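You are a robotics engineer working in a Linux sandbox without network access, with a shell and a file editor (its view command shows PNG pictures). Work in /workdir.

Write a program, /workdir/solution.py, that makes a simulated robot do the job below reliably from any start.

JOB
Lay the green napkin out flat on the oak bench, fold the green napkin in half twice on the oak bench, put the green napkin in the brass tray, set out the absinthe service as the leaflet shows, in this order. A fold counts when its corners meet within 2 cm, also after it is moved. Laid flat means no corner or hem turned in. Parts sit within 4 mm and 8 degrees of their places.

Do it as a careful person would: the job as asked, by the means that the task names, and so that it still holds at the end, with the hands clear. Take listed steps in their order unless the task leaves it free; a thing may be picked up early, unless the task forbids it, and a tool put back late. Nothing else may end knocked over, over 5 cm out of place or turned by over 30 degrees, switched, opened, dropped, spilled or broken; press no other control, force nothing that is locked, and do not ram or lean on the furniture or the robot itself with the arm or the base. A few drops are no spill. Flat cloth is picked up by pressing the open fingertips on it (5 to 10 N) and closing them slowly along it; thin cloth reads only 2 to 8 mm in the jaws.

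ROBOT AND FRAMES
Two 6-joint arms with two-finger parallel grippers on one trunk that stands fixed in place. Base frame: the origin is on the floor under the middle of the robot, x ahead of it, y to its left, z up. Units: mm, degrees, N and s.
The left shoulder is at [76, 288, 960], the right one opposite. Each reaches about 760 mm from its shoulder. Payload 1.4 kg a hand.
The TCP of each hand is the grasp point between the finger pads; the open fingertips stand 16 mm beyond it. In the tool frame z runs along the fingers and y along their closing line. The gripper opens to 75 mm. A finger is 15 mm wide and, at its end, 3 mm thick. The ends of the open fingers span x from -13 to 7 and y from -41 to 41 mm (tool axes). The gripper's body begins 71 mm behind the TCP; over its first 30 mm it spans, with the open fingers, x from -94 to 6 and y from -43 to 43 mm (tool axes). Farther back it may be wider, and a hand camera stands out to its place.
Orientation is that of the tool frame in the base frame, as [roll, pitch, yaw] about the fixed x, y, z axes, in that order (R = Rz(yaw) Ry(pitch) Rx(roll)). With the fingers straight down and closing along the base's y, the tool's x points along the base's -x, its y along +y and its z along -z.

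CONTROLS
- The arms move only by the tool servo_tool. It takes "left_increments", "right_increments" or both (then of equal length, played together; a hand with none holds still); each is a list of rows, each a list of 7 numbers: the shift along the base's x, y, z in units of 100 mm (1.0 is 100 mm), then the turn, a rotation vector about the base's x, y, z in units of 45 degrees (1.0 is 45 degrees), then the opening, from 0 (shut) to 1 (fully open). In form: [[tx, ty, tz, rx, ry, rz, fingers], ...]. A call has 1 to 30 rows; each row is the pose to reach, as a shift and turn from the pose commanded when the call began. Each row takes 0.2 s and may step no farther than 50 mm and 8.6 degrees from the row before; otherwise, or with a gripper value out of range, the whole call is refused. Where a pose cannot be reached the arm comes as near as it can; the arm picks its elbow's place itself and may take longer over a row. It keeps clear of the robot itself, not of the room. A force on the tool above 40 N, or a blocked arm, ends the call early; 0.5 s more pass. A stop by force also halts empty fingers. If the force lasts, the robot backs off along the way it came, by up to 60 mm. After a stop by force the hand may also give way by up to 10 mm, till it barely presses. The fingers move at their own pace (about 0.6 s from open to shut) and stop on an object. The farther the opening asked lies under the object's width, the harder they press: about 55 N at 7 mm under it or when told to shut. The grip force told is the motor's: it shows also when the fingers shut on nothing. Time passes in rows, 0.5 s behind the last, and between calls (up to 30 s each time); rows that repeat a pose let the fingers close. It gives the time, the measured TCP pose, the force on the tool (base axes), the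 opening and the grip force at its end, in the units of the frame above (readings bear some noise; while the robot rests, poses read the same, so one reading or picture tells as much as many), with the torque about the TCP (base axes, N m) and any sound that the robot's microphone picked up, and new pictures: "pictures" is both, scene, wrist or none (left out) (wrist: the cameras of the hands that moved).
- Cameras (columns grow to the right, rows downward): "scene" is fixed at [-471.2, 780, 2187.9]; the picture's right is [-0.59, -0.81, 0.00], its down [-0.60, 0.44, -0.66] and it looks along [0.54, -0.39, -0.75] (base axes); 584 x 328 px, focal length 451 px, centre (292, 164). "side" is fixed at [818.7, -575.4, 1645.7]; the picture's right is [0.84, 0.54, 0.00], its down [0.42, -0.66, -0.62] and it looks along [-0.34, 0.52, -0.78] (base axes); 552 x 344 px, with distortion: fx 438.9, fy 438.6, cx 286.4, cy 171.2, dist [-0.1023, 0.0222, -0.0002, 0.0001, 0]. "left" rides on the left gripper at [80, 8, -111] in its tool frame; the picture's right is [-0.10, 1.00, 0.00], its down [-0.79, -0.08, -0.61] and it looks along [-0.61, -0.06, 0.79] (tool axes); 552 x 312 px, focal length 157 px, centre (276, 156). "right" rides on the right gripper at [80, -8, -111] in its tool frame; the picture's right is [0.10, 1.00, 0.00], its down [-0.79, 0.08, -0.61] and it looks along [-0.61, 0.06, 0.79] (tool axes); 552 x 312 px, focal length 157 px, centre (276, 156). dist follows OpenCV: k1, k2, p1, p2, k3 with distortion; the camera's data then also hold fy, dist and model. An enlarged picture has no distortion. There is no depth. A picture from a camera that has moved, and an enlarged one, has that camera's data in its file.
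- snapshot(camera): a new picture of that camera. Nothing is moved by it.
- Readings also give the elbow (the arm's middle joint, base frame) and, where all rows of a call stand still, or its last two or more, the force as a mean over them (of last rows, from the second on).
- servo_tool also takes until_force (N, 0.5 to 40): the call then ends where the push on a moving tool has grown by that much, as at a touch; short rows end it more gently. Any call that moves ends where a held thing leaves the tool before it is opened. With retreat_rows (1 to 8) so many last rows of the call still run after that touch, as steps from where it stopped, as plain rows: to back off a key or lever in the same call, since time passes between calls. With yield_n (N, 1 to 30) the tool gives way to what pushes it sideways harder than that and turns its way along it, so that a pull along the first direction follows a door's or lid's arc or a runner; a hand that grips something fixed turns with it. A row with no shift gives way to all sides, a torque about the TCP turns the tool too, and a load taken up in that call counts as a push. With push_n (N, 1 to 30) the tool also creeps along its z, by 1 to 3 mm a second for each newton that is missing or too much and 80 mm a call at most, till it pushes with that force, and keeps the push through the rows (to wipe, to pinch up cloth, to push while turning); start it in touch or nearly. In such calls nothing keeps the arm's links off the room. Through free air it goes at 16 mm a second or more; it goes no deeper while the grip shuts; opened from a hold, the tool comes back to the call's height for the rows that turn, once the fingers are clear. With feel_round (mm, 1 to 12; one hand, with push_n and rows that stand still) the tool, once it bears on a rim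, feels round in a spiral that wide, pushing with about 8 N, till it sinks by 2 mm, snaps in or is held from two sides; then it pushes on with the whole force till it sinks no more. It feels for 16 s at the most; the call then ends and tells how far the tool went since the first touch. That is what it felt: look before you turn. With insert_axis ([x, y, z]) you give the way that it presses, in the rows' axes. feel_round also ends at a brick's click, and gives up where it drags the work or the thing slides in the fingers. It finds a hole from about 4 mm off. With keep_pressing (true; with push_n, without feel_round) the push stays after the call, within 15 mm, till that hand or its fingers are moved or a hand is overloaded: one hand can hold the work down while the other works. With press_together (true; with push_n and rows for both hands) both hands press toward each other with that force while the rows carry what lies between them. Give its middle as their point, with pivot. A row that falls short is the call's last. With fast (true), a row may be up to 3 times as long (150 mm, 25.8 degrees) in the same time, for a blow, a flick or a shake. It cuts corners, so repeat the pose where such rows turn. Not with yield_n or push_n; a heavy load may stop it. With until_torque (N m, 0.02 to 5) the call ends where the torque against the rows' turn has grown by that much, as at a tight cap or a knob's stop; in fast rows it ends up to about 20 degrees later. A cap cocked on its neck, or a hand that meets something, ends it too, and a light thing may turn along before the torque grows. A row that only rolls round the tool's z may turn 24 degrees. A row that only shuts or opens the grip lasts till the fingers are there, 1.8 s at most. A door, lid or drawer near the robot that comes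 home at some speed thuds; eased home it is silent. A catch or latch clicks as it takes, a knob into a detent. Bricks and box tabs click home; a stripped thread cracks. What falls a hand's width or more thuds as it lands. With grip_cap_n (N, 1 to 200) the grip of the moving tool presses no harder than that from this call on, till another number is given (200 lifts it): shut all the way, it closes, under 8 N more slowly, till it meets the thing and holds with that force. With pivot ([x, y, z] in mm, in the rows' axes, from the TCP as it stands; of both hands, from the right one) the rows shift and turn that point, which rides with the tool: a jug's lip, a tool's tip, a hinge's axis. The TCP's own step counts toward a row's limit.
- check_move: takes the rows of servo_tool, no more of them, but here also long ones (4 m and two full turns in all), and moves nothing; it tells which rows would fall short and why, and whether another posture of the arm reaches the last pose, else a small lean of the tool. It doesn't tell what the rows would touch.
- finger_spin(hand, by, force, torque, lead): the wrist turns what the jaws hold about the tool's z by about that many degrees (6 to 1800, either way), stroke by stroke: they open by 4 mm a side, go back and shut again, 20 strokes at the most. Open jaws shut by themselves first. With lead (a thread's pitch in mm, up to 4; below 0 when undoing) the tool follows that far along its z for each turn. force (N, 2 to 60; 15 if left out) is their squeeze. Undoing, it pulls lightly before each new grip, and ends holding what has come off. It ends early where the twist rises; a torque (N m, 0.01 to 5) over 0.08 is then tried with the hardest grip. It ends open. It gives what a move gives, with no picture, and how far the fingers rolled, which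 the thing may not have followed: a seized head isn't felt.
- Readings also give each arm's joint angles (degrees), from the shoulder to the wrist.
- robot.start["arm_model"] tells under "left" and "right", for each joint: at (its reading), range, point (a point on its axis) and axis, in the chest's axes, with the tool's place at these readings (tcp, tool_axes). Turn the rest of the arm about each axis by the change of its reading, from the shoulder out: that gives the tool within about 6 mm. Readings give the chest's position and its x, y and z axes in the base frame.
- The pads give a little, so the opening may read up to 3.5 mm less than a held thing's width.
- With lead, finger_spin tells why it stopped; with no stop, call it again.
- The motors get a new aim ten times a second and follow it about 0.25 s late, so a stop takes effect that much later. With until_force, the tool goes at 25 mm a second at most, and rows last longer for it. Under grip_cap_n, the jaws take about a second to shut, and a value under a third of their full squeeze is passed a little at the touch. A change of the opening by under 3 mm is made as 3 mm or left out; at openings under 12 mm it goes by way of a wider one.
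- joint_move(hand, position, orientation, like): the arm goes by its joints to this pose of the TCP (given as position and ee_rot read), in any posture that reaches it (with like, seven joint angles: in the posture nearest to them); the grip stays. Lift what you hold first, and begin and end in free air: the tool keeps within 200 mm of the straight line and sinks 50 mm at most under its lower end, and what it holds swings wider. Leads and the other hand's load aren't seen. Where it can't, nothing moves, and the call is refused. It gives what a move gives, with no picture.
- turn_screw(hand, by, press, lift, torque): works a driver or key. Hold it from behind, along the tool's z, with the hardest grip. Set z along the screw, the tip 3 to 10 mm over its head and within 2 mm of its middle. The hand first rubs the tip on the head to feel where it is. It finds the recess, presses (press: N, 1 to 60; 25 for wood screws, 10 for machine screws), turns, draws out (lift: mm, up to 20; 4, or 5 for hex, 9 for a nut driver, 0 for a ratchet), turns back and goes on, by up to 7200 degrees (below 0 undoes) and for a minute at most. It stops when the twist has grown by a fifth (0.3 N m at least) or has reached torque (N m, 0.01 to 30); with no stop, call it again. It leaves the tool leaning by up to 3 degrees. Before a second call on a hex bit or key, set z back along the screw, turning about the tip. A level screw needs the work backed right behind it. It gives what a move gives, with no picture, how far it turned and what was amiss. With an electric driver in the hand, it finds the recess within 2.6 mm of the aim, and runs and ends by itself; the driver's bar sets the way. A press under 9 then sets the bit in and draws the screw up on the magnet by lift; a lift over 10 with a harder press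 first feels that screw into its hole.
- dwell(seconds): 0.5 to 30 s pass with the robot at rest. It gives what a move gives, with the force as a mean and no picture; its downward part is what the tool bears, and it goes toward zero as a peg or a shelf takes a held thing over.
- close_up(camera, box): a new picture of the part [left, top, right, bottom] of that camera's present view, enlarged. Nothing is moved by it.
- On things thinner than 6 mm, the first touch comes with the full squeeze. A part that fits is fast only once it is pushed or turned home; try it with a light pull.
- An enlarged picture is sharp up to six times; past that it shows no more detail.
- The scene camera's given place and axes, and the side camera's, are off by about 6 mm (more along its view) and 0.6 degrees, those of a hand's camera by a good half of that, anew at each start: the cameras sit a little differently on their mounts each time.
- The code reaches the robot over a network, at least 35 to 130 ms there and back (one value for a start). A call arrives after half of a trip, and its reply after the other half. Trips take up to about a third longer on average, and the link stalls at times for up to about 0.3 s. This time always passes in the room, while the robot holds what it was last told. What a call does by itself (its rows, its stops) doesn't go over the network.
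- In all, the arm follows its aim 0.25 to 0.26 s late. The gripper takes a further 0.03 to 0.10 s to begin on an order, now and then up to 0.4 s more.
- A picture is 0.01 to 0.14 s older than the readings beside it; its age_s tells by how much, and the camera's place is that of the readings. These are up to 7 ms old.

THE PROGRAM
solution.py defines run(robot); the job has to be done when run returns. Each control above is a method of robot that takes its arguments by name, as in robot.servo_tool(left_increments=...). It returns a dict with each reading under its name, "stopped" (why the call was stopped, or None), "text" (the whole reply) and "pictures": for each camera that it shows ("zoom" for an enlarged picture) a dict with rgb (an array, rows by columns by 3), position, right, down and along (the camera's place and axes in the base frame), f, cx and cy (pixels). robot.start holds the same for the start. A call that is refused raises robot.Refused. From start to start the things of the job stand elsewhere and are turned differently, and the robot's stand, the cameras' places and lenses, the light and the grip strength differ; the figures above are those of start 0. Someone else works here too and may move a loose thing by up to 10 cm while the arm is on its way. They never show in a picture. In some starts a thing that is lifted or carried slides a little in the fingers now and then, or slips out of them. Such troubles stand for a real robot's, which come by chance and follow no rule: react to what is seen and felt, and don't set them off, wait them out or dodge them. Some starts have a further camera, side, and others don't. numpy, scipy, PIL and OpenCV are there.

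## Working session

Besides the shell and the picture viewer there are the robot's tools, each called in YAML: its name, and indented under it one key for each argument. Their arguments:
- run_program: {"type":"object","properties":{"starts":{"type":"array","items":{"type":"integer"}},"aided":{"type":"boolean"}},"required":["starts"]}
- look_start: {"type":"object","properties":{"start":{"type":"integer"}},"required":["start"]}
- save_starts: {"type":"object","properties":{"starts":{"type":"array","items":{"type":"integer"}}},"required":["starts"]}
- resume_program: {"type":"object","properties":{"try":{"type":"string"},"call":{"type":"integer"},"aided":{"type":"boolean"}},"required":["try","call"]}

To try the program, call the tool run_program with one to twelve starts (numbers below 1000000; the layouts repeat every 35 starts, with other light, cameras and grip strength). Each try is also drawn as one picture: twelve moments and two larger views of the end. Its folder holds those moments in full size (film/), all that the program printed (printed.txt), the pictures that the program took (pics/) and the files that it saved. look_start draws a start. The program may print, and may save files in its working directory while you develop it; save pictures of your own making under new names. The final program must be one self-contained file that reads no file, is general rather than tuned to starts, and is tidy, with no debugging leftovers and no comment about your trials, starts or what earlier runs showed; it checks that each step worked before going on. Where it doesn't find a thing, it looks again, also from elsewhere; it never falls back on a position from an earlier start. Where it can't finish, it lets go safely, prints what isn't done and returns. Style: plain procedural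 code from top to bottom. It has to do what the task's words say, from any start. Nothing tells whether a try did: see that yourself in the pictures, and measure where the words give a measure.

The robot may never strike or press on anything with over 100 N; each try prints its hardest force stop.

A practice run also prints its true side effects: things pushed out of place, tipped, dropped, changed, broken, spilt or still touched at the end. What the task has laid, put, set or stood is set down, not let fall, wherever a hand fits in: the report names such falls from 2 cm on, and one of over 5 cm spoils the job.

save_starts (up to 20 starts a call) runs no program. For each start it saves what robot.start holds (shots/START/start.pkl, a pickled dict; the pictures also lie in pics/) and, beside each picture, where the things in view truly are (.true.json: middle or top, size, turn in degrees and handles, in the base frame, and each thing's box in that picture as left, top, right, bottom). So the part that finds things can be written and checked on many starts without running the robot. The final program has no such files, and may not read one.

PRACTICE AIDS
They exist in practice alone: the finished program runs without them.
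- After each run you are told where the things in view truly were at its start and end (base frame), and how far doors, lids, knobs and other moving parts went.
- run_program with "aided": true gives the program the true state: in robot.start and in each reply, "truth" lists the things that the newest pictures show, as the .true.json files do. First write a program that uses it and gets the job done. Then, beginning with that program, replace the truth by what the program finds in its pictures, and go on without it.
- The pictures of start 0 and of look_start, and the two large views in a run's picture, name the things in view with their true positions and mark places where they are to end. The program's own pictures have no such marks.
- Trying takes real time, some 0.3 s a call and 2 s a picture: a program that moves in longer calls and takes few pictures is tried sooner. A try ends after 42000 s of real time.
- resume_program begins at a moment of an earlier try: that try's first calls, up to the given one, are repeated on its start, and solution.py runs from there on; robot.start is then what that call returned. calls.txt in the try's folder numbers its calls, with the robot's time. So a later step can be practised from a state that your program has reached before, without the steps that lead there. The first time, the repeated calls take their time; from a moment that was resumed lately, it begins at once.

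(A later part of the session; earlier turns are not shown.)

run_program:
  starts: [1120,1123,1126,1129,1133,1137,1141,1144,1150,1153]

```text
start 1120: the program ran to its end; ended at 1537 s after 665 calls; force stops 0; side effects: none; picture: runs/142_start1120/film.png
truly, at the start (base frame, mm): green napkin middle [499.0, 104.0, 758.0], its own corners [[436.0, 115.0, 736.0], [488.0, -4.0, 736.0], [492.0, 109.0, 806.0], [510.0, 226.0, 736.0]], 18% lying open; oak bench top [587.0, 220.0, 735.0], turned -90.0 degrees; linen tray top [439.0, 413.0, 739.0], turned -93.0 degrees; walnut serving plank middle [515.0, -259.0, 766.0], turned -91.0 degrees; reservoir glass middle [247.0, -173.0, 789.0], turned 176.0 degrees; small carafe middle [411.0, -188.0, 800.0], turned -63.0 degrees; absinthe miniature middle [394.0, -285.0, 784.0], turned -148.0 degrees; dripper bowl middle [282.0, -248.0, 756.0], turned -173.0 degrees; absinthe sugar cube middle [304.0, -149.0, 752.0], turned -151.0 degrees; carafe stopper middle [294.0, -391.0, 759.0], turned 71.0 degrees; stirrer middle [369.0, -371.0, 803.0], turned -91.0 degrees; absinthe board middle [401.0, -258.0, 753.0], turned -91.0 degrees; brass tray middle [439.0, 413.0, 746.0], turned -93.0 degrees
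truly, at the end (base frame, mm): green napkin middle [425.0, 409.0, 741.0], its own corners [[493.0, 312.0, 743.0], [499.0, 304.0, 740.0], [501.0, 305.0, 742.0], [495.0, 305.0, 742.0]], 26% lying open; oak bench top [587.0, 220.0, 735.0], turned -90.0 degrees; linen tray top [439.0, 421.0, 739.0], turned -93.0 degrees; walnut serving plank middle [515.0, -259.0, 766.0], turned -91.0 degrees; reservoir glass middle [516.0, -180.0, 797.0], turned 177.0 degrees; small carafe middle [517.0, -253.0, 808.0], turned -62.0 degrees; absinthe miniature middle [516.0, -312.0, 792.0], turned -147.0 degrees; dripper bowl middle [516.0, -180.0, 843.0], turned 113.0 degrees; absinthe sugar cube middle [514.0, -180.0, 842.0], turned 179.0 degrees; carafe stopper middle [517.0, -253.0, 866.0], turned 75.0 degrees; stirrer middle [516.0, -358.0, 821.0], turned -101.0 degrees; absinthe board middle [401.0, -258.0, 753.0], turned -91.0 degrees; brass tray middle [439.0, 421.0, 746.0], turned -93.0 degrees

start 1123: the program ran to its end; ended at 1900 s after 810 calls; force stops 0; side effects: none; picture: runs/142_start1123/film.png
truly, at the start (base frame, mm): green napkin middle [499.0, 104.0, 758.0], its own corners [[436.0, 115.0, 736.0], [488.0, -4.0, 736.0], [492.0, 109.0, 806.0], [510.0, 226.0, 736.0]], 18% lying open; oak bench top [587.0, 220.0, 735.0], turned -90.0 degrees; linen tray top [433.0, 417.0, 739.0], turned -75.0 degrees; walnut serving plank middle [528.0, -303.0, 766.0], turned 89.0 degrees; reservoir glass middle [400.0, -168.0, 789.0], turned -91.0 degrees; small carafe middle [425.0, -353.0, 800.0], turned 78.0 degrees; absinthe miniature middle [224.0, -387.0, 784.0], turned 169.0 degrees; dripper bowl middle [310.0, -177.0, 756.0], turned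 -91.0 degrees; absinthe sugar cube middle [294.0, -106.0, 743.0], turned 13.0 degrees; carafe stopper middle [251.0, -187.0, 759.0], turned 174.0 degrees; stirrer middle [353.0, -374.0, 803.0], turned -91.0 degrees; absinthe board middle [384.0, -263.0, 753.0], turned -91.0 degrees
truly, at the end (base frame, mm): green napkin middle [415.0, 425.0, 742.0], its own corners [[519.0, 357.0, 745.0], [523.0, 361.0, 740.0], [523.0, 359.0, 741.0], [522.0, 357.0, 741.0]], 26% lying open; oak bench top [587.0, 220.0, 735.0], turned -90.0 degrees; linen tray top [413.0, 427.0, 739.0], turned -78.0 degrees; walnut serving plank middle [528.0, -303.0, 766.0], turned 89.0 degrees; reservoir glass middle [527.0, -381.0, 797.0], turned -93.0 degrees; small carafe middle [527.0, -310.0, 808.0], turned 76.0 degrees; absinthe miniature middle [530.0, -252.0, 792.0], turned 176.0 degrees; dripper bowl middle [528.0, -381.0, 843.0], turned -62.0 degrees; absinthe sugar cube middle [527.0, -382.0, 842.0], turned 0.0 degrees; carafe stopper middle [527.0, -310.0, 867.0], turned 179.0 degrees; stirrer middle [529.0, -207.0, 821.0], turned -93.0 degrees; absinthe board middle [384.0, -263.0, 753.0], turned -91.0 degrees; brass tray middle [413.0, 427.0, 746.0], turned -78.0 degrees

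start 1126: the program ran to its end; ended at 1643 s after 751 calls; force stops 0; side effects: none; picture: runs/142_start1126/film.png
truly, at the start (base frame, mm): green napkin middle [499.0, 104.0, 758.0], its own corners [[436.0, 115.0, 736.0], [488.0, -4.0, 736.0], [492.0, 109.0, 806.0], [510.0, 226.0, 736.0]], 18% lying open; oak bench top [587.0, 220.0, 735.0], turned -90.0 degrees; linen tray top [401.0, 405.0, 739.0], turned -61.0 degrees; walnut serving plank middle [499.0, -262.0, 766.0], turned -88.0 degrees; reservoir glass middle [401.0, -207.0, 789.0], turned -174.0 degrees; small carafe middle [400.0, -289.0, 800.0], turned -91.0 degrees; absinthe miniature middle [399.0, -379.0, 784.0], turned 130.0 degrees; dripper bowl middle [250.0, -220.0, 756.0], turned -80.0 degrees; absinthe sugar cube middle [237.0, -294.0, 752.0], turned -22.0 degrees; carafe stopper middle [298.0, -394.0, 759.0], turned -21.0 degrees; stirrer middle [359.0, -381.0, 804.0], turned -88.0 degrees; absinthe board middle [384.0, -267.0, 753.0], turned -88.0 degrees; brass tray middle [401.0, 405.0, 746.0], turned -61.0 degrees
truly, at the end (base frame, mm): green napkin middle [399.0, 419.0, 741.0], its own corners [[378.0, 296.0, 743.0], [376.0, 294.0, 740.0], [379.0, 293.0, 741.0], [375.0, 295.0, 741.0]], 26% lying open; oak bench top [587.0, 220.0, 735.0], turned -90.0 degrees; linen tray top [405.0, 424.0, 739.0], turned -54.0 degrees; walnut serving plank middle [499.0, -262.0, 766.0], turned -87.0 degrees; reservoir glass middle [495.0, -185.0, 797.0], turned -172.0 degrees; small carafe middle [498.0, -257.0, 808.0], turned -87.0 degrees; absinthe miniature middle [500.0, -313.0, 792.0], turned 133.0 degrees; dripper bowl middle [495.0, -186.0, 843.0], turned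 -78.0 degrees; absinthe sugar cube middle [495.0, -185.0, 842.0], turned 3.0 degrees; carafe stopper middle [497.0, -256.0, 866.0], turned -19.0 degrees; stirrer middle [506.0, -359.0, 821.0], turned -86.0 degrees; absinthe board middle [384.0, -267.0, 753.0], turned -88.0 degrees; brass tray middle [405.0, 424.0, 746.0], turned -54.0 degrees; small wooden bin middle [700.0, -280.0, 772.0], turned -73.0 degrees

start 1129: the program ran to its end; ended at 1765 s after 788 calls; force stops 0; side effects: none; picture: runs/142_start1129/film.png
truly, at the start (base frame, mm): green napkin middle [499.0, 154.0, 758.0], its own corners [[436.0, 165.0, 736.0], [488.0, 46.0, 736.0], [492.0, 159.0, 806.0], [510.0, 276.0, 736.0]], 18% lying open; oak bench top [587.0, 270.0, 735.0], turned -90.0 degrees; linen tray top [419.0, 517.0, 739.0], turned -100.0 degrees; walnut serving plank middle [503.0, -206.0, 766.0], turned -88.0 degrees; reservoir glass middle [273.0, -221.0, 789.0], turned -71.0 degrees; small carafe middle [397.0, -163.0, 800.0], turned 52.0 degrees; absinthe miniature middle [409.0, -300.0, 784.0], turned -5.0 degrees; dripper bowl middle [314.0, -70.0, 754.0], turned -103.0 degrees; absinthe sugar cube middle [224.0, -132.0, 752.0], turned -5.0 degrees; carafe stopper middle [268.0, -304.0, 759.0], turned 106.0 degrees; stirrer middle [363.0, -326.0, 803.0], turned -88.0 degrees; absinthe board middle [388.0, -211.0, 753.0], turned -88.0 degrees; brass tray middle [419.0, 517.0, 746.0], turned -100.0 degrees
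truly, at the end (base frame, mm): green napkin middle [421.0, 518.0, 742.0], its own corners [[494.0, 417.0, 746.0], [496.0, 417.0, 740.0], [497.0, 417.0, 744.0], [495.0, 416.0, 745.0]], 26% lying open; oak bench top [587.0, 270.0, 735.0], turned -90.0 degrees; linen tray top [419.0, 517.0, 739.0], turned -100.0 degrees; walnut serving plank middle [503.0, -206.0, 766.0], turned -88.0 degrees; reservoir glass middle [500.0, -128.0, 797.0], turned -67.0 degrees; small carafe middle [502.0, -201.0, 808.0], turned 54.0 degrees; absinthe miniature middle [506.0, -258.0, 792.0], turned -1.0 degrees; dripper bowl middle [501.0, -129.0, 843.0], turned -69.0 degrees; absinthe sugar cube middle [502.0, -128.0, 842.0], turned -88.0 degrees; carafe stopper middle [502.0, -202.0, 866.0], turned 109.0 degrees; stirrer middle [507.0, -306.0, 821.0], turned -90.0 degrees; absinthe board middle [388.0, -211.0, 753.0], turned -88.0 degrees; brass tray middle [419.0, 517.0, 746.0], turned -100.0 degrees

start 1133: the program ran to its end; ended at 1528 s after 669 calls; force stops 0; side effects: none; picture: runs/142_start1133/film.png
truly, at the start (base frame, mm): green napkin middle [449.0, 4.0, 758.0], its own corners [[386.0, 15.0, 736.0], [438.0, -104.0, 736.0], [442.0, 9.0, 806.0], [460.0, 126.0, 736.0]], 18% lying open; oak bench top [537.0, 120.0, 735.0], turned -90.0 degrees; linen tray top [336.0, 347.0, 739.0], turned -114.0 degrees; walnut serving plank middle [478.0, -359.0, 766.0], turned -91.0 degrees; reservoir glass middle [359.0, -404.0, 789.0], turned 163.0 degrees; small carafe middle [225.0, -403.0, 800.0], turned 10.0 degrees; absinthe miniature middle [309.0, -297.0, 784.0], turned -178.0 degrees; dripper bowl middle [241.0, -277.0, 756.0], turned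 -135.0 degrees; absinthe sugar cube middle [218.0, -488.0, 752.0], turned -35.0 degrees; carafe stopper middle [274.0, -476.0, 759.0], turned 147.0 degrees; stirrer middle [332.0, -471.0, 803.0], turned -91.0 degrees; absinthe board middle [363.0, -358.0, 753.0], turned -91.0 degrees; brass tray middle [336.0, 347.0, 746.0], turned -114.0 degrees
truly, at the end (base frame, mm): green napkin middle [338.0, 359.0, 741.0], its own corners [[397.0, 251.0, 742.0], [395.0, 246.0, 740.0], [395.0, 245.0, 741.0], [393.0, 247.0, 742.0]], 26% lying open; oak bench top [537.0, 120.0, 735.0], turned -90.0 degrees; linen tray top [331.0, 356.0, 739.0], turned -116.0 degrees; walnut serving plank middle [478.0, -359.0, 766.0], turned -91.0 degrees; reservoir glass middle [479.0, -281.0, 797.0], turned 163.0 degrees; small carafe middle [477.0, -354.0, 808.0], turned 10.0 degrees; absinthe miniature middle [477.0, -412.0, 792.0], turned -179.0 degrees; dripper bowl middle [480.0, -282.0, 843.0], turned -135.0 degrees; absinthe sugar cube middle [480.0, -282.0, 842.0], turned -1.0 degrees; carafe stopper middle [477.0, -354.0, 866.0], turned 143.0 degrees; stirrer middle [475.0, -456.0, 821.0], turned -94.0 degrees; brass tray middle [331.0, 356.0, 746.0], turned -116.0 degrees; absinthe board middle [363.0, -358.0, 753.0], turned -91.0 degrees; teal t-shirt middle [533.0, 644.0, 783.0], its own corners (two of the hem, then the upper outer ends) [[541.0, 550.0, 743.0], [513.0, 654.0, 741.0], [662.0, 564.0, 751.0], [473.0, 575.0, 740.0]], the middle of its top edge [565.0, 755.0, 743.0], 12% lying open

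start 1137: the program ran to its end; ended at 1630 s after 719 calls; force stops 0; side effects: none; picture: runs/142_start1137/film.png
truly, at the start (base frame, mm): green napkin middle [499.0, 104.0, 758.0], its own corners [[436.0, 115.0, 736.0], [488.0, -4.0, 736.0], [492.0, 109.0, 806.0], [510.0, 226.0, 736.0]], 18% lying open; oak bench top [587.0, 220.0, 735.0], turned -90.0 degrees; linen tray top [390.0, 345.0, 739.0], turned -58.0 degrees; walnut serving plank middle [510.0, -265.0, 766.0], turned -90.0 degrees; reservoir glass middle [385.0, -56.0, 762.0], turned -131.0 degrees; small carafe middle [392.0, -224.0, 800.0], turned -43.0 degrees; absinthe miniature middle [243.0, -281.0, 784.0], turned 88.0 degrees; dripper bowl middle [285.0, -185.0, 756.0], turned 56.0 degrees; absinthe sugar cube middle [402.0, -357.0, 752.0], turned 48.0 degrees; carafe stopper middle [311.0, -392.0, 759.0], turned -16.0 degrees; stirrer middle [365.0, -377.0, 803.0], turned -90.0 degrees; brass tray middle [390.0, 345.0, 746.0], turned -58.0 degrees; absinthe board middle [395.0, -265.0, 753.0], turned -90.0 degrees
truly, at the end (base frame, mm): green napkin middle [398.0, 359.0, 742.0], its own corners [[383.0, 236.0, 743.0], [387.0, 237.0, 740.0], [382.0, 233.0, 741.0], [382.0, 233.0, 742.0]], 26% lying open; oak bench top [587.0, 220.0, 735.0], turned -90.0 degrees; linen tray top [392.0, 359.0, 739.0], turned -53.0 degrees; walnut serving plank middle [510.0, -265.0, 766.0], turned -90.0 degrees; reservoir glass middle [510.0, -186.0, 797.0], turned 160.0 degrees; small carafe middle [510.0, -257.0, 808.0], turned -41.0 degrees; absinthe miniature middle [511.0, -317.0, 792.0], turned 90.0 degrees; dripper bowl middle [511.0, -186.0, 843.0], turned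 41.0 degrees; absinthe sugar cube middle [510.0, -185.0, 842.0], turned -90.0 degrees; carafe stopper middle [510.0, -258.0, 866.0], turned -14.0 degrees; stirrer middle [512.0, -361.0, 821.0], turned -90.0 degrees; brass tray middle [392.0, 359.0, 746.0], turned -53.0 degrees; absinthe board middle [395.0, -265.0, 753.0], turned -90.0 degrees

start 1141: the program ran to its end; ended at 2152 s after 964 calls; force stops 0; side effects: none; picture: runs/142_start1141/film.png
truly, at the start (base frame, mm): green napkin middle [499.0, 104.0, 758.0], its own corners [[436.0, 115.0, 736.0], [488.0, -4.0, 736.0], [492.0, 109.0, 806.0], [510.0, 226.0, 736.0]], 18% lying open; oak bench top [587.0, 220.0, 735.0], turned -90.0 degrees; linen tray top [423.0, 373.0, 739.0], turned -86.0 degrees; walnut serving plank middle [521.0, -291.0, 766.0], turned 98.0 degrees; reservoir glass middle [412.0, -61.0, 761.0], turned -178.0 degrees; small carafe middle [258.0, -161.0, 800.0], turned -140.0 degrees; absinthe miniature middle [422.0, -396.0, 784.0], turned -112.0 degrees; dripper bowl middle [249.0, -392.0, 756.0], turned -78.0 degrees; absinthe sugar cube middle [414.0, -222.0, 752.0], turned 104.0 degrees; carafe stopper middle [393.0, -277.0, 759.0], turned 77.0 degrees; stirrer middle [365.0, -377.0, 803.0], turned -90.0 degrees; absinthe board middle [395.0, -265.0, 753.0], turned -90.0 degrees; brass tray middle [423.0, 373.0, 746.0], turned -86.0 degrees
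truly, at the end (base frame, mm): green napkin middle [412.0, 358.0, 742.0], its own corners [[484.0, 267.0, 754.0], [494.0, 262.0, 755.0], [496.0, 263.0, 756.0], [487.0, 263.0, 755.0]], 26% lying open; oak bench top [587.0, 220.0, 735.0], turned -90.0 degrees; linen tray top [422.0, 378.0, 739.0], turned -86.0 degrees; walnut serving plank middle [521.0, -291.0, 766.0], turned 98.0 degrees; reservoir glass middle [531.0, -370.0, 797.0], turned 101.0 degrees; small carafe middle [521.0, -297.0, 808.0], turned -133.0 degrees; absinthe miniature middle [515.0, -238.0, 792.0], turned -104.0 degrees; dripper bowl middle [530.0, -369.0, 843.0], turned -71.0 degrees; absinthe sugar cube middle [530.0, -370.0, 842.0], turned 98.0 degrees; carafe stopper middle [522.0, -298.0, 866.0], turned 76.0 degrees; stirrer middle [506.0, -195.0, 821.0], turned -97.0 degrees; absinthe board middle [395.0, -265.0, 753.0], turned -90.0 degrees; brass tray middle [422.0, 378.0, 746.0], turned -86.0 degrees; small wooden bin middle [707.0, -324.0, 772.0], turned -92.0 degrees

start 1144: the program ran to its end; ended at 1205 s after 523 calls; force stops 0; side effects: none; picture: runs/142_start1144/film.png
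truly, at the start (base frame, mm): green napkin middle [499.0, 104.0, 758.0], its own corners [[436.0, 115.0, 736.0], [488.0, -4.0, 736.0], [492.0, 109.0, 806.0], [510.0, 226.0, 736.0]], 18% lying open; oak bench top [587.0, 220.0, 735.0], turned -90.0 degrees; linen tray top [430.0, 465.0, 739.0], turned -79.0 degrees; walnut serving plank middle [513.0, -288.0, 766.0], turned 81.0 degrees; reservoir glass middle [405.0, -132.0, 789.0], turned -125.0 degrees; small carafe middle [408.0, -288.0, 800.0], turned -160.0 degrees; absinthe miniature middle [234.0, -296.0, 784.0], turned 57.0 degrees; dripper bowl middle [323.0, -166.0, 756.0], turned -92.0 degrees; absinthe sugar cube middle [252.0, -164.0, 752.0], turned -126.0 degrees; carafe stopper middle [316.0, -378.0, 759.0], turned 35.0 degrees; stirrer middle [360.0, -365.0, 803.0], turned -92.0 degrees; absinthe board middle [394.0, -254.0, 753.0], turned -92.0 degrees; brass tray middle [430.0, 465.0, 746.0], turned -79.0 degrees
truly, at the end (base frame, mm): green napkin middle [405.0, 478.0, 741.0], its own corners [[351.0, 375.0, 744.0], [345.0, 363.0, 740.0], [343.0, 362.0, 745.0], [342.0, 371.0, 744.0]], 27% lying open; oak bench top [587.0, 220.0, 735.0], turned -90.0 degrees; linen tray top [410.0, 473.0, 739.0], turned -75.0 degrees; walnut serving plank middle [513.0, -288.0, 766.0], turned 81.0 degrees; reservoir glass middle [500.0, -364.0, 797.0], turned -118.0 degrees; small carafe middle [598.0, -294.0, 769.0], turned -44.0 degrees; absinthe miniature middle [234.0, -296.0, 784.0], turned 57.0 degrees; dripper bowl middle [323.0, -166.0, 756.0], turned -92.0 degrees; absinthe sugar cube middle [252.0, -164.0, 752.0], turned -126.0 degrees; carafe stopper middle [316.0, -378.0, 759.0], turned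 35.0 degrees; stirrer middle [360.0, -364.0, 803.0], turned -92.0 degrees; absinthe board middle [394.0, -254.0, 753.0], turned -92.0 degrees; brass tray middle [410.0, 473.0, 746.0], turned -75.0 degrees
Not done: setting out the service (the carafe is not to be seen).

start 1150: the program ran to its end; ended at 1514 s after 679 calls; force stops 0; side effects: none; picture: runs/142_start1150/film.png
truly, at the start (base frame, mm): green napkin middle [451.0, 54.0, 758.0], its own corners [[386.0, 65.0, 736.0], [438.0, -54.0, 736.0], [450.0, 75.0, 801.0], [472.0, 169.0, 738.0]], 18% lying open; oak bench top [537.0, 170.0, 735.0], turned -90.0 degrees; linen tray top [368.0, 274.0, 739.0], turned -71.0 degrees; walnut serving plank middle [471.0, -315.0, 766.0], turned -91.0 degrees; reservoir glass middle [326.0, -209.0, 789.0], turned -71.0 degrees; small carafe middle [359.0, -363.0, 800.0], turned -89.0 degrees; absinthe miniature middle [281.0, -425.0, 784.0], turned -91.0 degrees; dripper bowl middle [207.0, -414.0, 756.0], turned -19.0 degrees; absinthe sugar cube middle [196.0, -277.0, 752.0], turned 18.0 degrees; carafe stopper middle [245.0, -206.0, 759.0], turned 0.0 degrees; stirrer middle [325.0, -427.0, 803.0], turned -91.0 degrees; absinthe board middle [356.0, -314.0, 753.0], turned -91.0 degrees; brass tray middle [368.0, 274.0, 746.0], turned -71.0 degrees; small wooden bin middle [658.0, -342.0, 772.0], turned -74.0 degrees
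truly, at the end (base frame, mm): green napkin middle [374.0, 289.0, 741.0], its own corners [[336.0, 167.0, 741.0], [329.0, 176.0, 740.0], [324.0, 173.0, 741.0], [336.0, 167.0, 740.0]], 27% lying open; oak bench top [537.0, 170.0, 735.0], turned -90.0 degrees; linen tray top [376.0, 289.0, 739.0], turned -65.0 degrees; walnut serving plank middle [471.0, -315.0, 766.0], turned -91.0 degrees; reservoir glass middle [472.0, -239.0, 797.0], turned -74.0 degrees; small carafe middle [472.0, -308.0, 808.0], turned -83.0 degrees; absinthe miniature middle [469.0, -368.0, 792.0], turned -95.0 degrees; dripper bowl middle [471.0, -239.0, 843.0], turned -22.0 degrees; absinthe sugar cube middle [471.0, -239.0, 842.0], turned 90.0 degrees; carafe stopper middle [472.0, -309.0, 866.0], turned -2.0 degrees; stirrer middle [470.0, -414.0, 821.0], turned -81.0 degrees; absinthe board middle [356.0, -314.0, 753.0], turned -91.0 degrees; brass tray middle [376.0, 289.0, 746.0], turned -65.0 degrees; small wooden bin middle [658.0, -342.0, 772.0], turned -74.0 degrees

start 1153: the program ran to its end; ended at 1487 s after 689 calls; force stops 0; side effects: none; picture: runs/142_start1153/film.png
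truly, at the start (base frame, mm): green napkin middle [499.0, 104.0, 758.0], its own corners [[436.0, 115.0, 736.0], [488.0, -4.0, 736.0], [492.0, 109.0, 806.0], [510.0, 226.0, 736.0]], 18% lying open; oak bench top [587.0, 220.0, 735.0], turned -90.0 degrees; linen tray top [391.0, 362.0, 739.0], turned -78.0 degrees; walnut serving plank middle [512.0, -249.0, 766.0], turned -85.0 degrees; reservoir glass middle [283.0, -278.0, 789.0], turned 100.0 degrees; small carafe middle [411.0, -248.0, 800.0], turned -85.0 degrees; absinthe miniature middle [235.0, -144.0, 784.0], turned -42.0 degrees; dripper bowl middle [310.0, -147.0, 756.0], turned 140.0 degrees; absinthe sugar cube middle [435.0, -375.0, 752.0], turned 51.0 degrees; carafe stopper middle [288.0, -340.0, 759.0], turned 122.0 degrees; stirrer middle [377.0, -376.0, 803.0], turned -85.0 degrees; brass tray middle [391.0, 362.0, 746.0], turned -78.0 degrees; absinthe board middle [397.0, -260.0, 753.0], turned -85.0 degrees
truly, at the end (base frame, mm): green napkin middle [395.0, 378.0, 741.0], its own corners [[505.0, 320.0, 743.0], [506.0, 320.0, 740.0], [507.0, 319.0, 740.0], [507.0, 320.0, 742.0]], 26% lying open; oak bench top [587.0, 220.0, 735.0], turned -90.0 degrees; linen tray top [390.0, 371.0, 739.0], turned -78.0 degrees; walnut serving plank middle [512.0, -249.0, 766.0], turned -85.0 degrees; reservoir glass middle [505.0, -172.0, 797.0], turned 104.0 degrees; small carafe middle [510.0, -244.0, 808.0], turned -80.0 degrees; absinthe miniature middle [516.0, -302.0, 792.0], turned -37.0 degrees; dripper bowl middle [505.0, -172.0, 843.0], turned 145.0 degrees; absinthe sugar cube middle [505.0, -172.0, 842.0], turned 5.0 degrees; carafe stopper middle [510.0, -245.0, 866.0], turned 128.0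 degrees; stirrer middle [518.0, -349.0, 821.0], turned -113.0 degrees; brass tray middle [390.0, 371.0, 746.0], turned -78.0 degrees; absinthe board middle [397.0, -260.0, 753.0], turned -85.0 degrees
```

```bash
cd /workdir/dev
cat cs.py | head -30; python3 cs.py 142_start1144 440 523 | cut -c1-220
```

```text
import sys
r,a,b=sys.argv[1],int(sys.argv[2]),int(sys.argv[3]); L=[l.split() for l in open(f'/workdir/runs/{r}/calls.txt')]
print(r,' '.join((f"[{L[k][0]}]" if int(L[k][0])%5==0 else '')+({'servo_tool':f"{float(L[k][1])-float(L[k-1][1]):.1f}",'close_up':'z','snapshot':'S'}.get(L[k][3],L[k][3]))+('!'+' '.join(L[k][4:]) if len(L[k])>4 else '') for k in range(a-1,b)))
142_start1144 [440]3.0 z 3.0 z 5.5 [445]1.9 z 2.6 1.2 1.9 [450]2.4 2.3 3.0 2.6 z [455]1.8 z z 2.2 1.8 [460]2.5 2.6 2.1 1.8 2.5 [465]2.6 2.2 2.7 1.8 1.5 [470]2.2 1.9 2.1 z 3.0 [475]z 2.3 z 3.0 z [480]3.3 1.7 z 2.4 1.1 [48
```

View /workdir/runs/142_start1144/film.png

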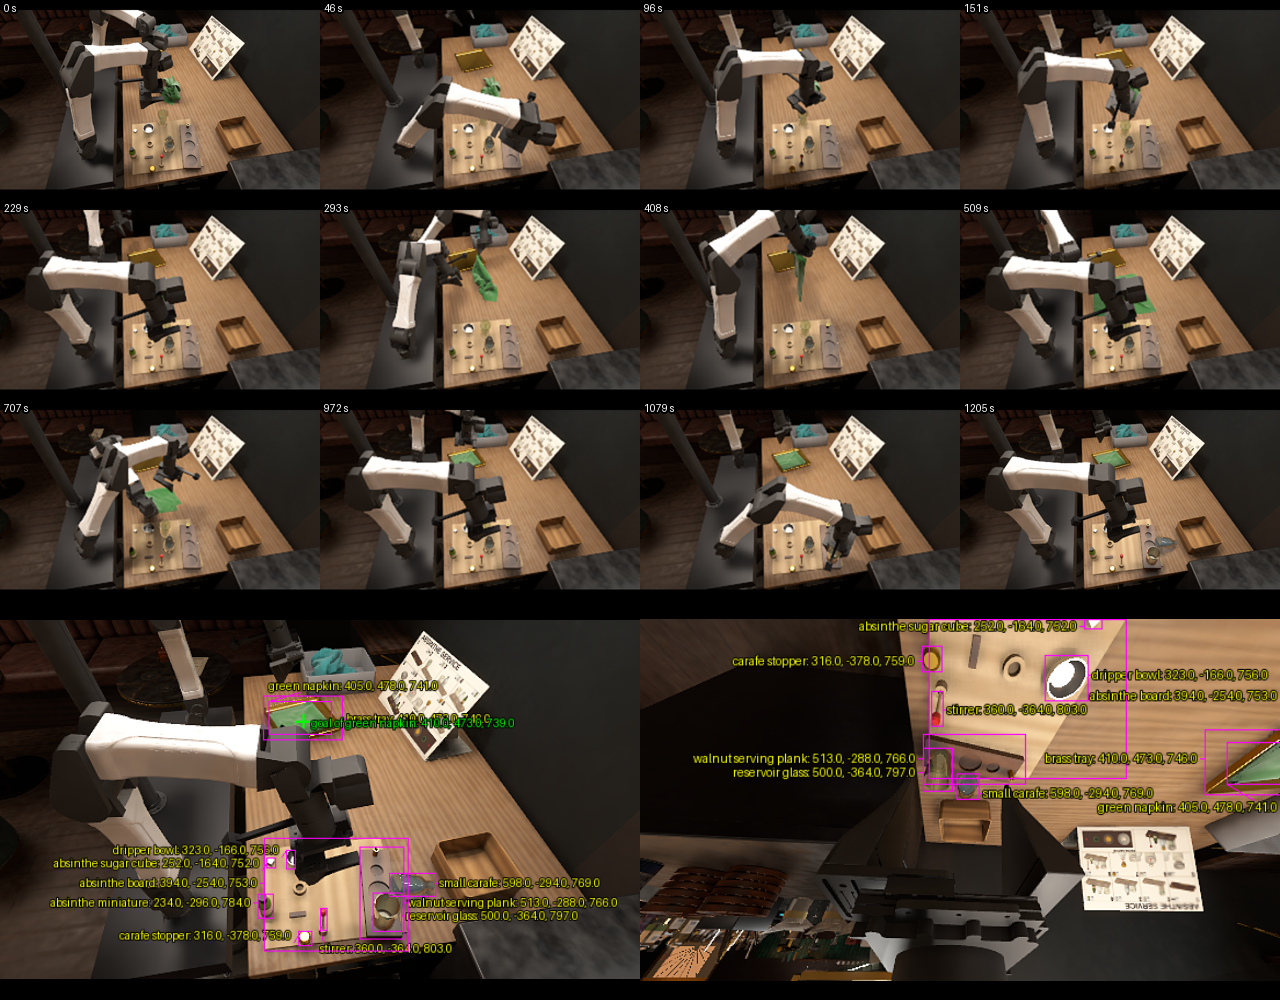

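```bash
cd /workdir/dev; cat src/45_find_parts.py
```

```text
# ---------------------------------------------------------------- keeping track of the parts

HIGH = 915.0

# For each part, in the leaflet's order: what it goes on, where its foot is then, and how deep it sinks in.
SEATS = {
    "glass": ("plank", (-78, 0, 8), 8),
    "carafe": ("plank", (-6, 0, 8), 8),
    "miniature": ("plank", (52, 0, 8), 8),
    "bowl": ("glass", (0, 0, 79.3), 11),
    "cube": ("bowl", (0, 0, 3), 0),
    "stopper": ("carafe", (0, 0, 98.7), 13),
    "stirrer": ("socket", (0, 0, 2), 27),
}


def within(pose, place):
    """The pose of a thing that stands at this place of another."""
    return pose[0] + pose[1] @ place, pose[1]


def hold_of(name, pose):
    return within(pose, PARTS[name]["hold"] * Z)[0]


def seat_of(name):
    base, place, _ = SEATS[name]
    return within(JOB["things"][base], place)[0], JOB["things"]["plank"][1]


def box_round(points, margin):
    return np.stack(np.meshgrid(*np.transpose([np.min(points, 0) - margin, np.max(points, 0) + margin])), -1).reshape(-1, 3)


def note(name, pose):
    """Keeps in mind where a thing is, with all that is on it, and sets the posts that the arms keep clear of."""
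    things = JOB["things"]
    things[name] = pose
    for fixture, (owner, place) in FIXTURES.items():
        if owner == name:
            note(fixture, within(pose, place))
    for part in JOB["seated"]:
        if SEATS[part][0] == name:
            note(part, seat_of(part))
    JOB["posts"] = list(JOB["others"])
    for name in things.keys() & {*SEATS, "plank", "socket"}:
        (radius, height), (foot, axes) = extent(name), things[name]
        ends = foot + np.array([-75 * X, 75 * X] if name == "plank" else [0 * Z, height * Z]) @ axes.T
        JOB["posts"] += [(x, y, min(radius, 40) + 11, skin(name, things[name])[:, 2].max())
                         for x, y, _ in np.linspace(*ends, 1 + round(length((ends[1] - ends[0])[:2]) / 45))]


def behind(view, poses):
    """The view with these parts counted as standing in front."""
    covers = list(view["other"])
    for name, (foot, axes) in poses.items():
        radii, heights = np.transpose(PARTS[name].get("profile", [(11, 0), (11, 16)]))
        covers += [(*(foot + height * axes[:, 2]), 0.9 * np.interp(height, heights, radii)) for height in np.arange(radii[0], heights[-1], 6)]
    return {**{key: value for key, value in view.items() if key != "clear"}, "other": covers}


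def refit_plank(views, reach):
    pose, parts = JOB["things"]["plank"], {name: JOB["things"][name] for name in JOB["seated"]}
    if parts:
        return fit_part("plank", pose, [behind(view, parts) for view in views], [X, Y], [Z], reach)
    return refit("plank", pose, views, reach, 0.4, False)


def look_round():
    """Pictures of the whole board from six places over it."""
    middle, views = JOB["things"]["board"][0], []
    for ahead, left, yaw in ((-70, 150, 20), (50, 170, 60), (10, -30, 95), (50, -110, 0), (-80, -110, -20), (-10, 90, -60)):
        place = at_height(middle + (ahead, left, 0), 965)
        travel({"right": (place, reaching("right", place, yaw))}, FULL_OPENING)
        views.append(look("right"))
    return views


def take_stock(views=()):
    """Looks round and notes where the board and all the loose parts are. Returns the likely poses of each."""
    views = [*views, *look_round()]
    note("board", refit("board", JOB["things"]["board"], views, 3, 1.2, False)[0])
    middle = JOB["things"]["board"][0]
    found = {name: search(name, views, np.array([JOB["front"], middle[1] - 190, BENCH + 5]), middle + (280, 340, 140))
             for name in SEATS if name not in JOB["seated"]}
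    (foot, axes), score = find_plank(views)
    found["plank"] = [((at_height(foot, JOB["things"]["plank"][0][2]) if JOB["seated"] else foot, axes), score)]
    for name, options in found.items():
        if options:
            note(name, options[0][0])
    log('stock', *[f"{n[:4]} {off(n, o[0][0])} {[round(float(s), 2) for _, s in o]}" for n, o in found.items() if o])  #dev
    return {name: [pose for pose, _ in options] for name, options in found.items()}


def room_for(points, apart=()):
    """How far these points are from the bench, the trunk and all things but the named ones."""
    room = min(points[:, 2].min() - BENCH, (points[:, [0, 2]] - TRUNK).max(1).min())
    for name in JOB["things"].keys() - set(apart):
        local = (points - JOB["things"][name][0]) @ JOB["things"][name][1]
        room = min(room, np.maximum(-depth_in(PARTS[name], local), depth_in(HOLLOWS[name], local) if name in HOLLOWS else -np.inf).min())
    return room


def close_views(points, names):
    """Enlarged pictures of these points from two sides, from which no other things than the named ones stand before them."""
    target, views, bearings = (points.min(0) + points.max(0)) / 2, [], np.arange(0, 360, 30)
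    for _ in range(2):
        options = []
        for bearing in bearings:
            pose, cost = viewpoint("right", target, bearing, 30, np.clip(1070 - target[2], 240, 310), aheads=[16])
            sight = target + np.outer(np.arange(0, 200, 10), along(bearing) / 2 + 0.87 * Z)
            cost += max(0, 12 - room_for(sight, [*names, "board", "plank"])) + 3 * max(0, 25 - (sight[:, [0, 2]] - TRUNK).max(1).min())
            options.append((cost + 4 * max(0, HIGH - pose[0][2]) + 3 * max(0, 55 - (pose[0][[0, 2]] - TRUNK).max()), bearing, pose))
        _, bearing, pose = min(options, key=lambda option: option[0])
        travel({"right": pose}, FULL_OPENING)
        views.append(look("right", points))
        bearings = bearings[abs(wrap(bearings - bearing)) > 70]
    return views


def stirrer_in_tube(pose, views):
    """The stirrer's rod is hard to see: where it stands in a tube, its foot is taken to be at the foot of that."""
    head = hold_of("stirrer", pose)
    for tube in ("holder", "socket"):
        if length(head - hold_of("stirrer", JOB["things"][tube])) < 20:
            way = unit(head - refit(tube, JOB["things"][tube], views, 3, 0.4, False)[0][0])
            return head - PARTS["stirrer"]["hold"] * way, turn(np.degrees(np.cross(Z, way)))
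    return pose


def examine(name, pose):
    """Looks closely at where a part is thought to be, and notes its pose. Tells whether it is there."""
    views = close_views(box_round(skin(name, pose), 12), [name])
    if name == "plank":
        found = [refit_plank(views, 4)]
    else:
        spot = within(pose, SPOTS[name][0] * Z)[0]
        found = search(name, views, spot - 30, spot + 30, 1, [pose])
    log('examine', name, *[f"{off(name, p)} {s:.2f}" for p, s in found])  #dev
    if not found or found[0][1] < (0.36 if name == "plank" else 0.39):
        sketch(views, {name: p for p, s in found})  #dev
        return False
    note(name, stirrer_in_tube(found[0][0], views) if name == "stirrer" else found[0][0])
    sketch(views, {name: JOB['things'][name]})  #dev
    return True


def locate(name):
    """Makes sure where a part is; if it is not where it was last seen, looks for it all round."""
    if name in JOB["things"] and examine(name, JOB["things"][name]):
        return
    if not any(examine(name, pose) for pose in take_stock()[name]):
        raise Unfinished(f"the {name} is not to be seen")
```

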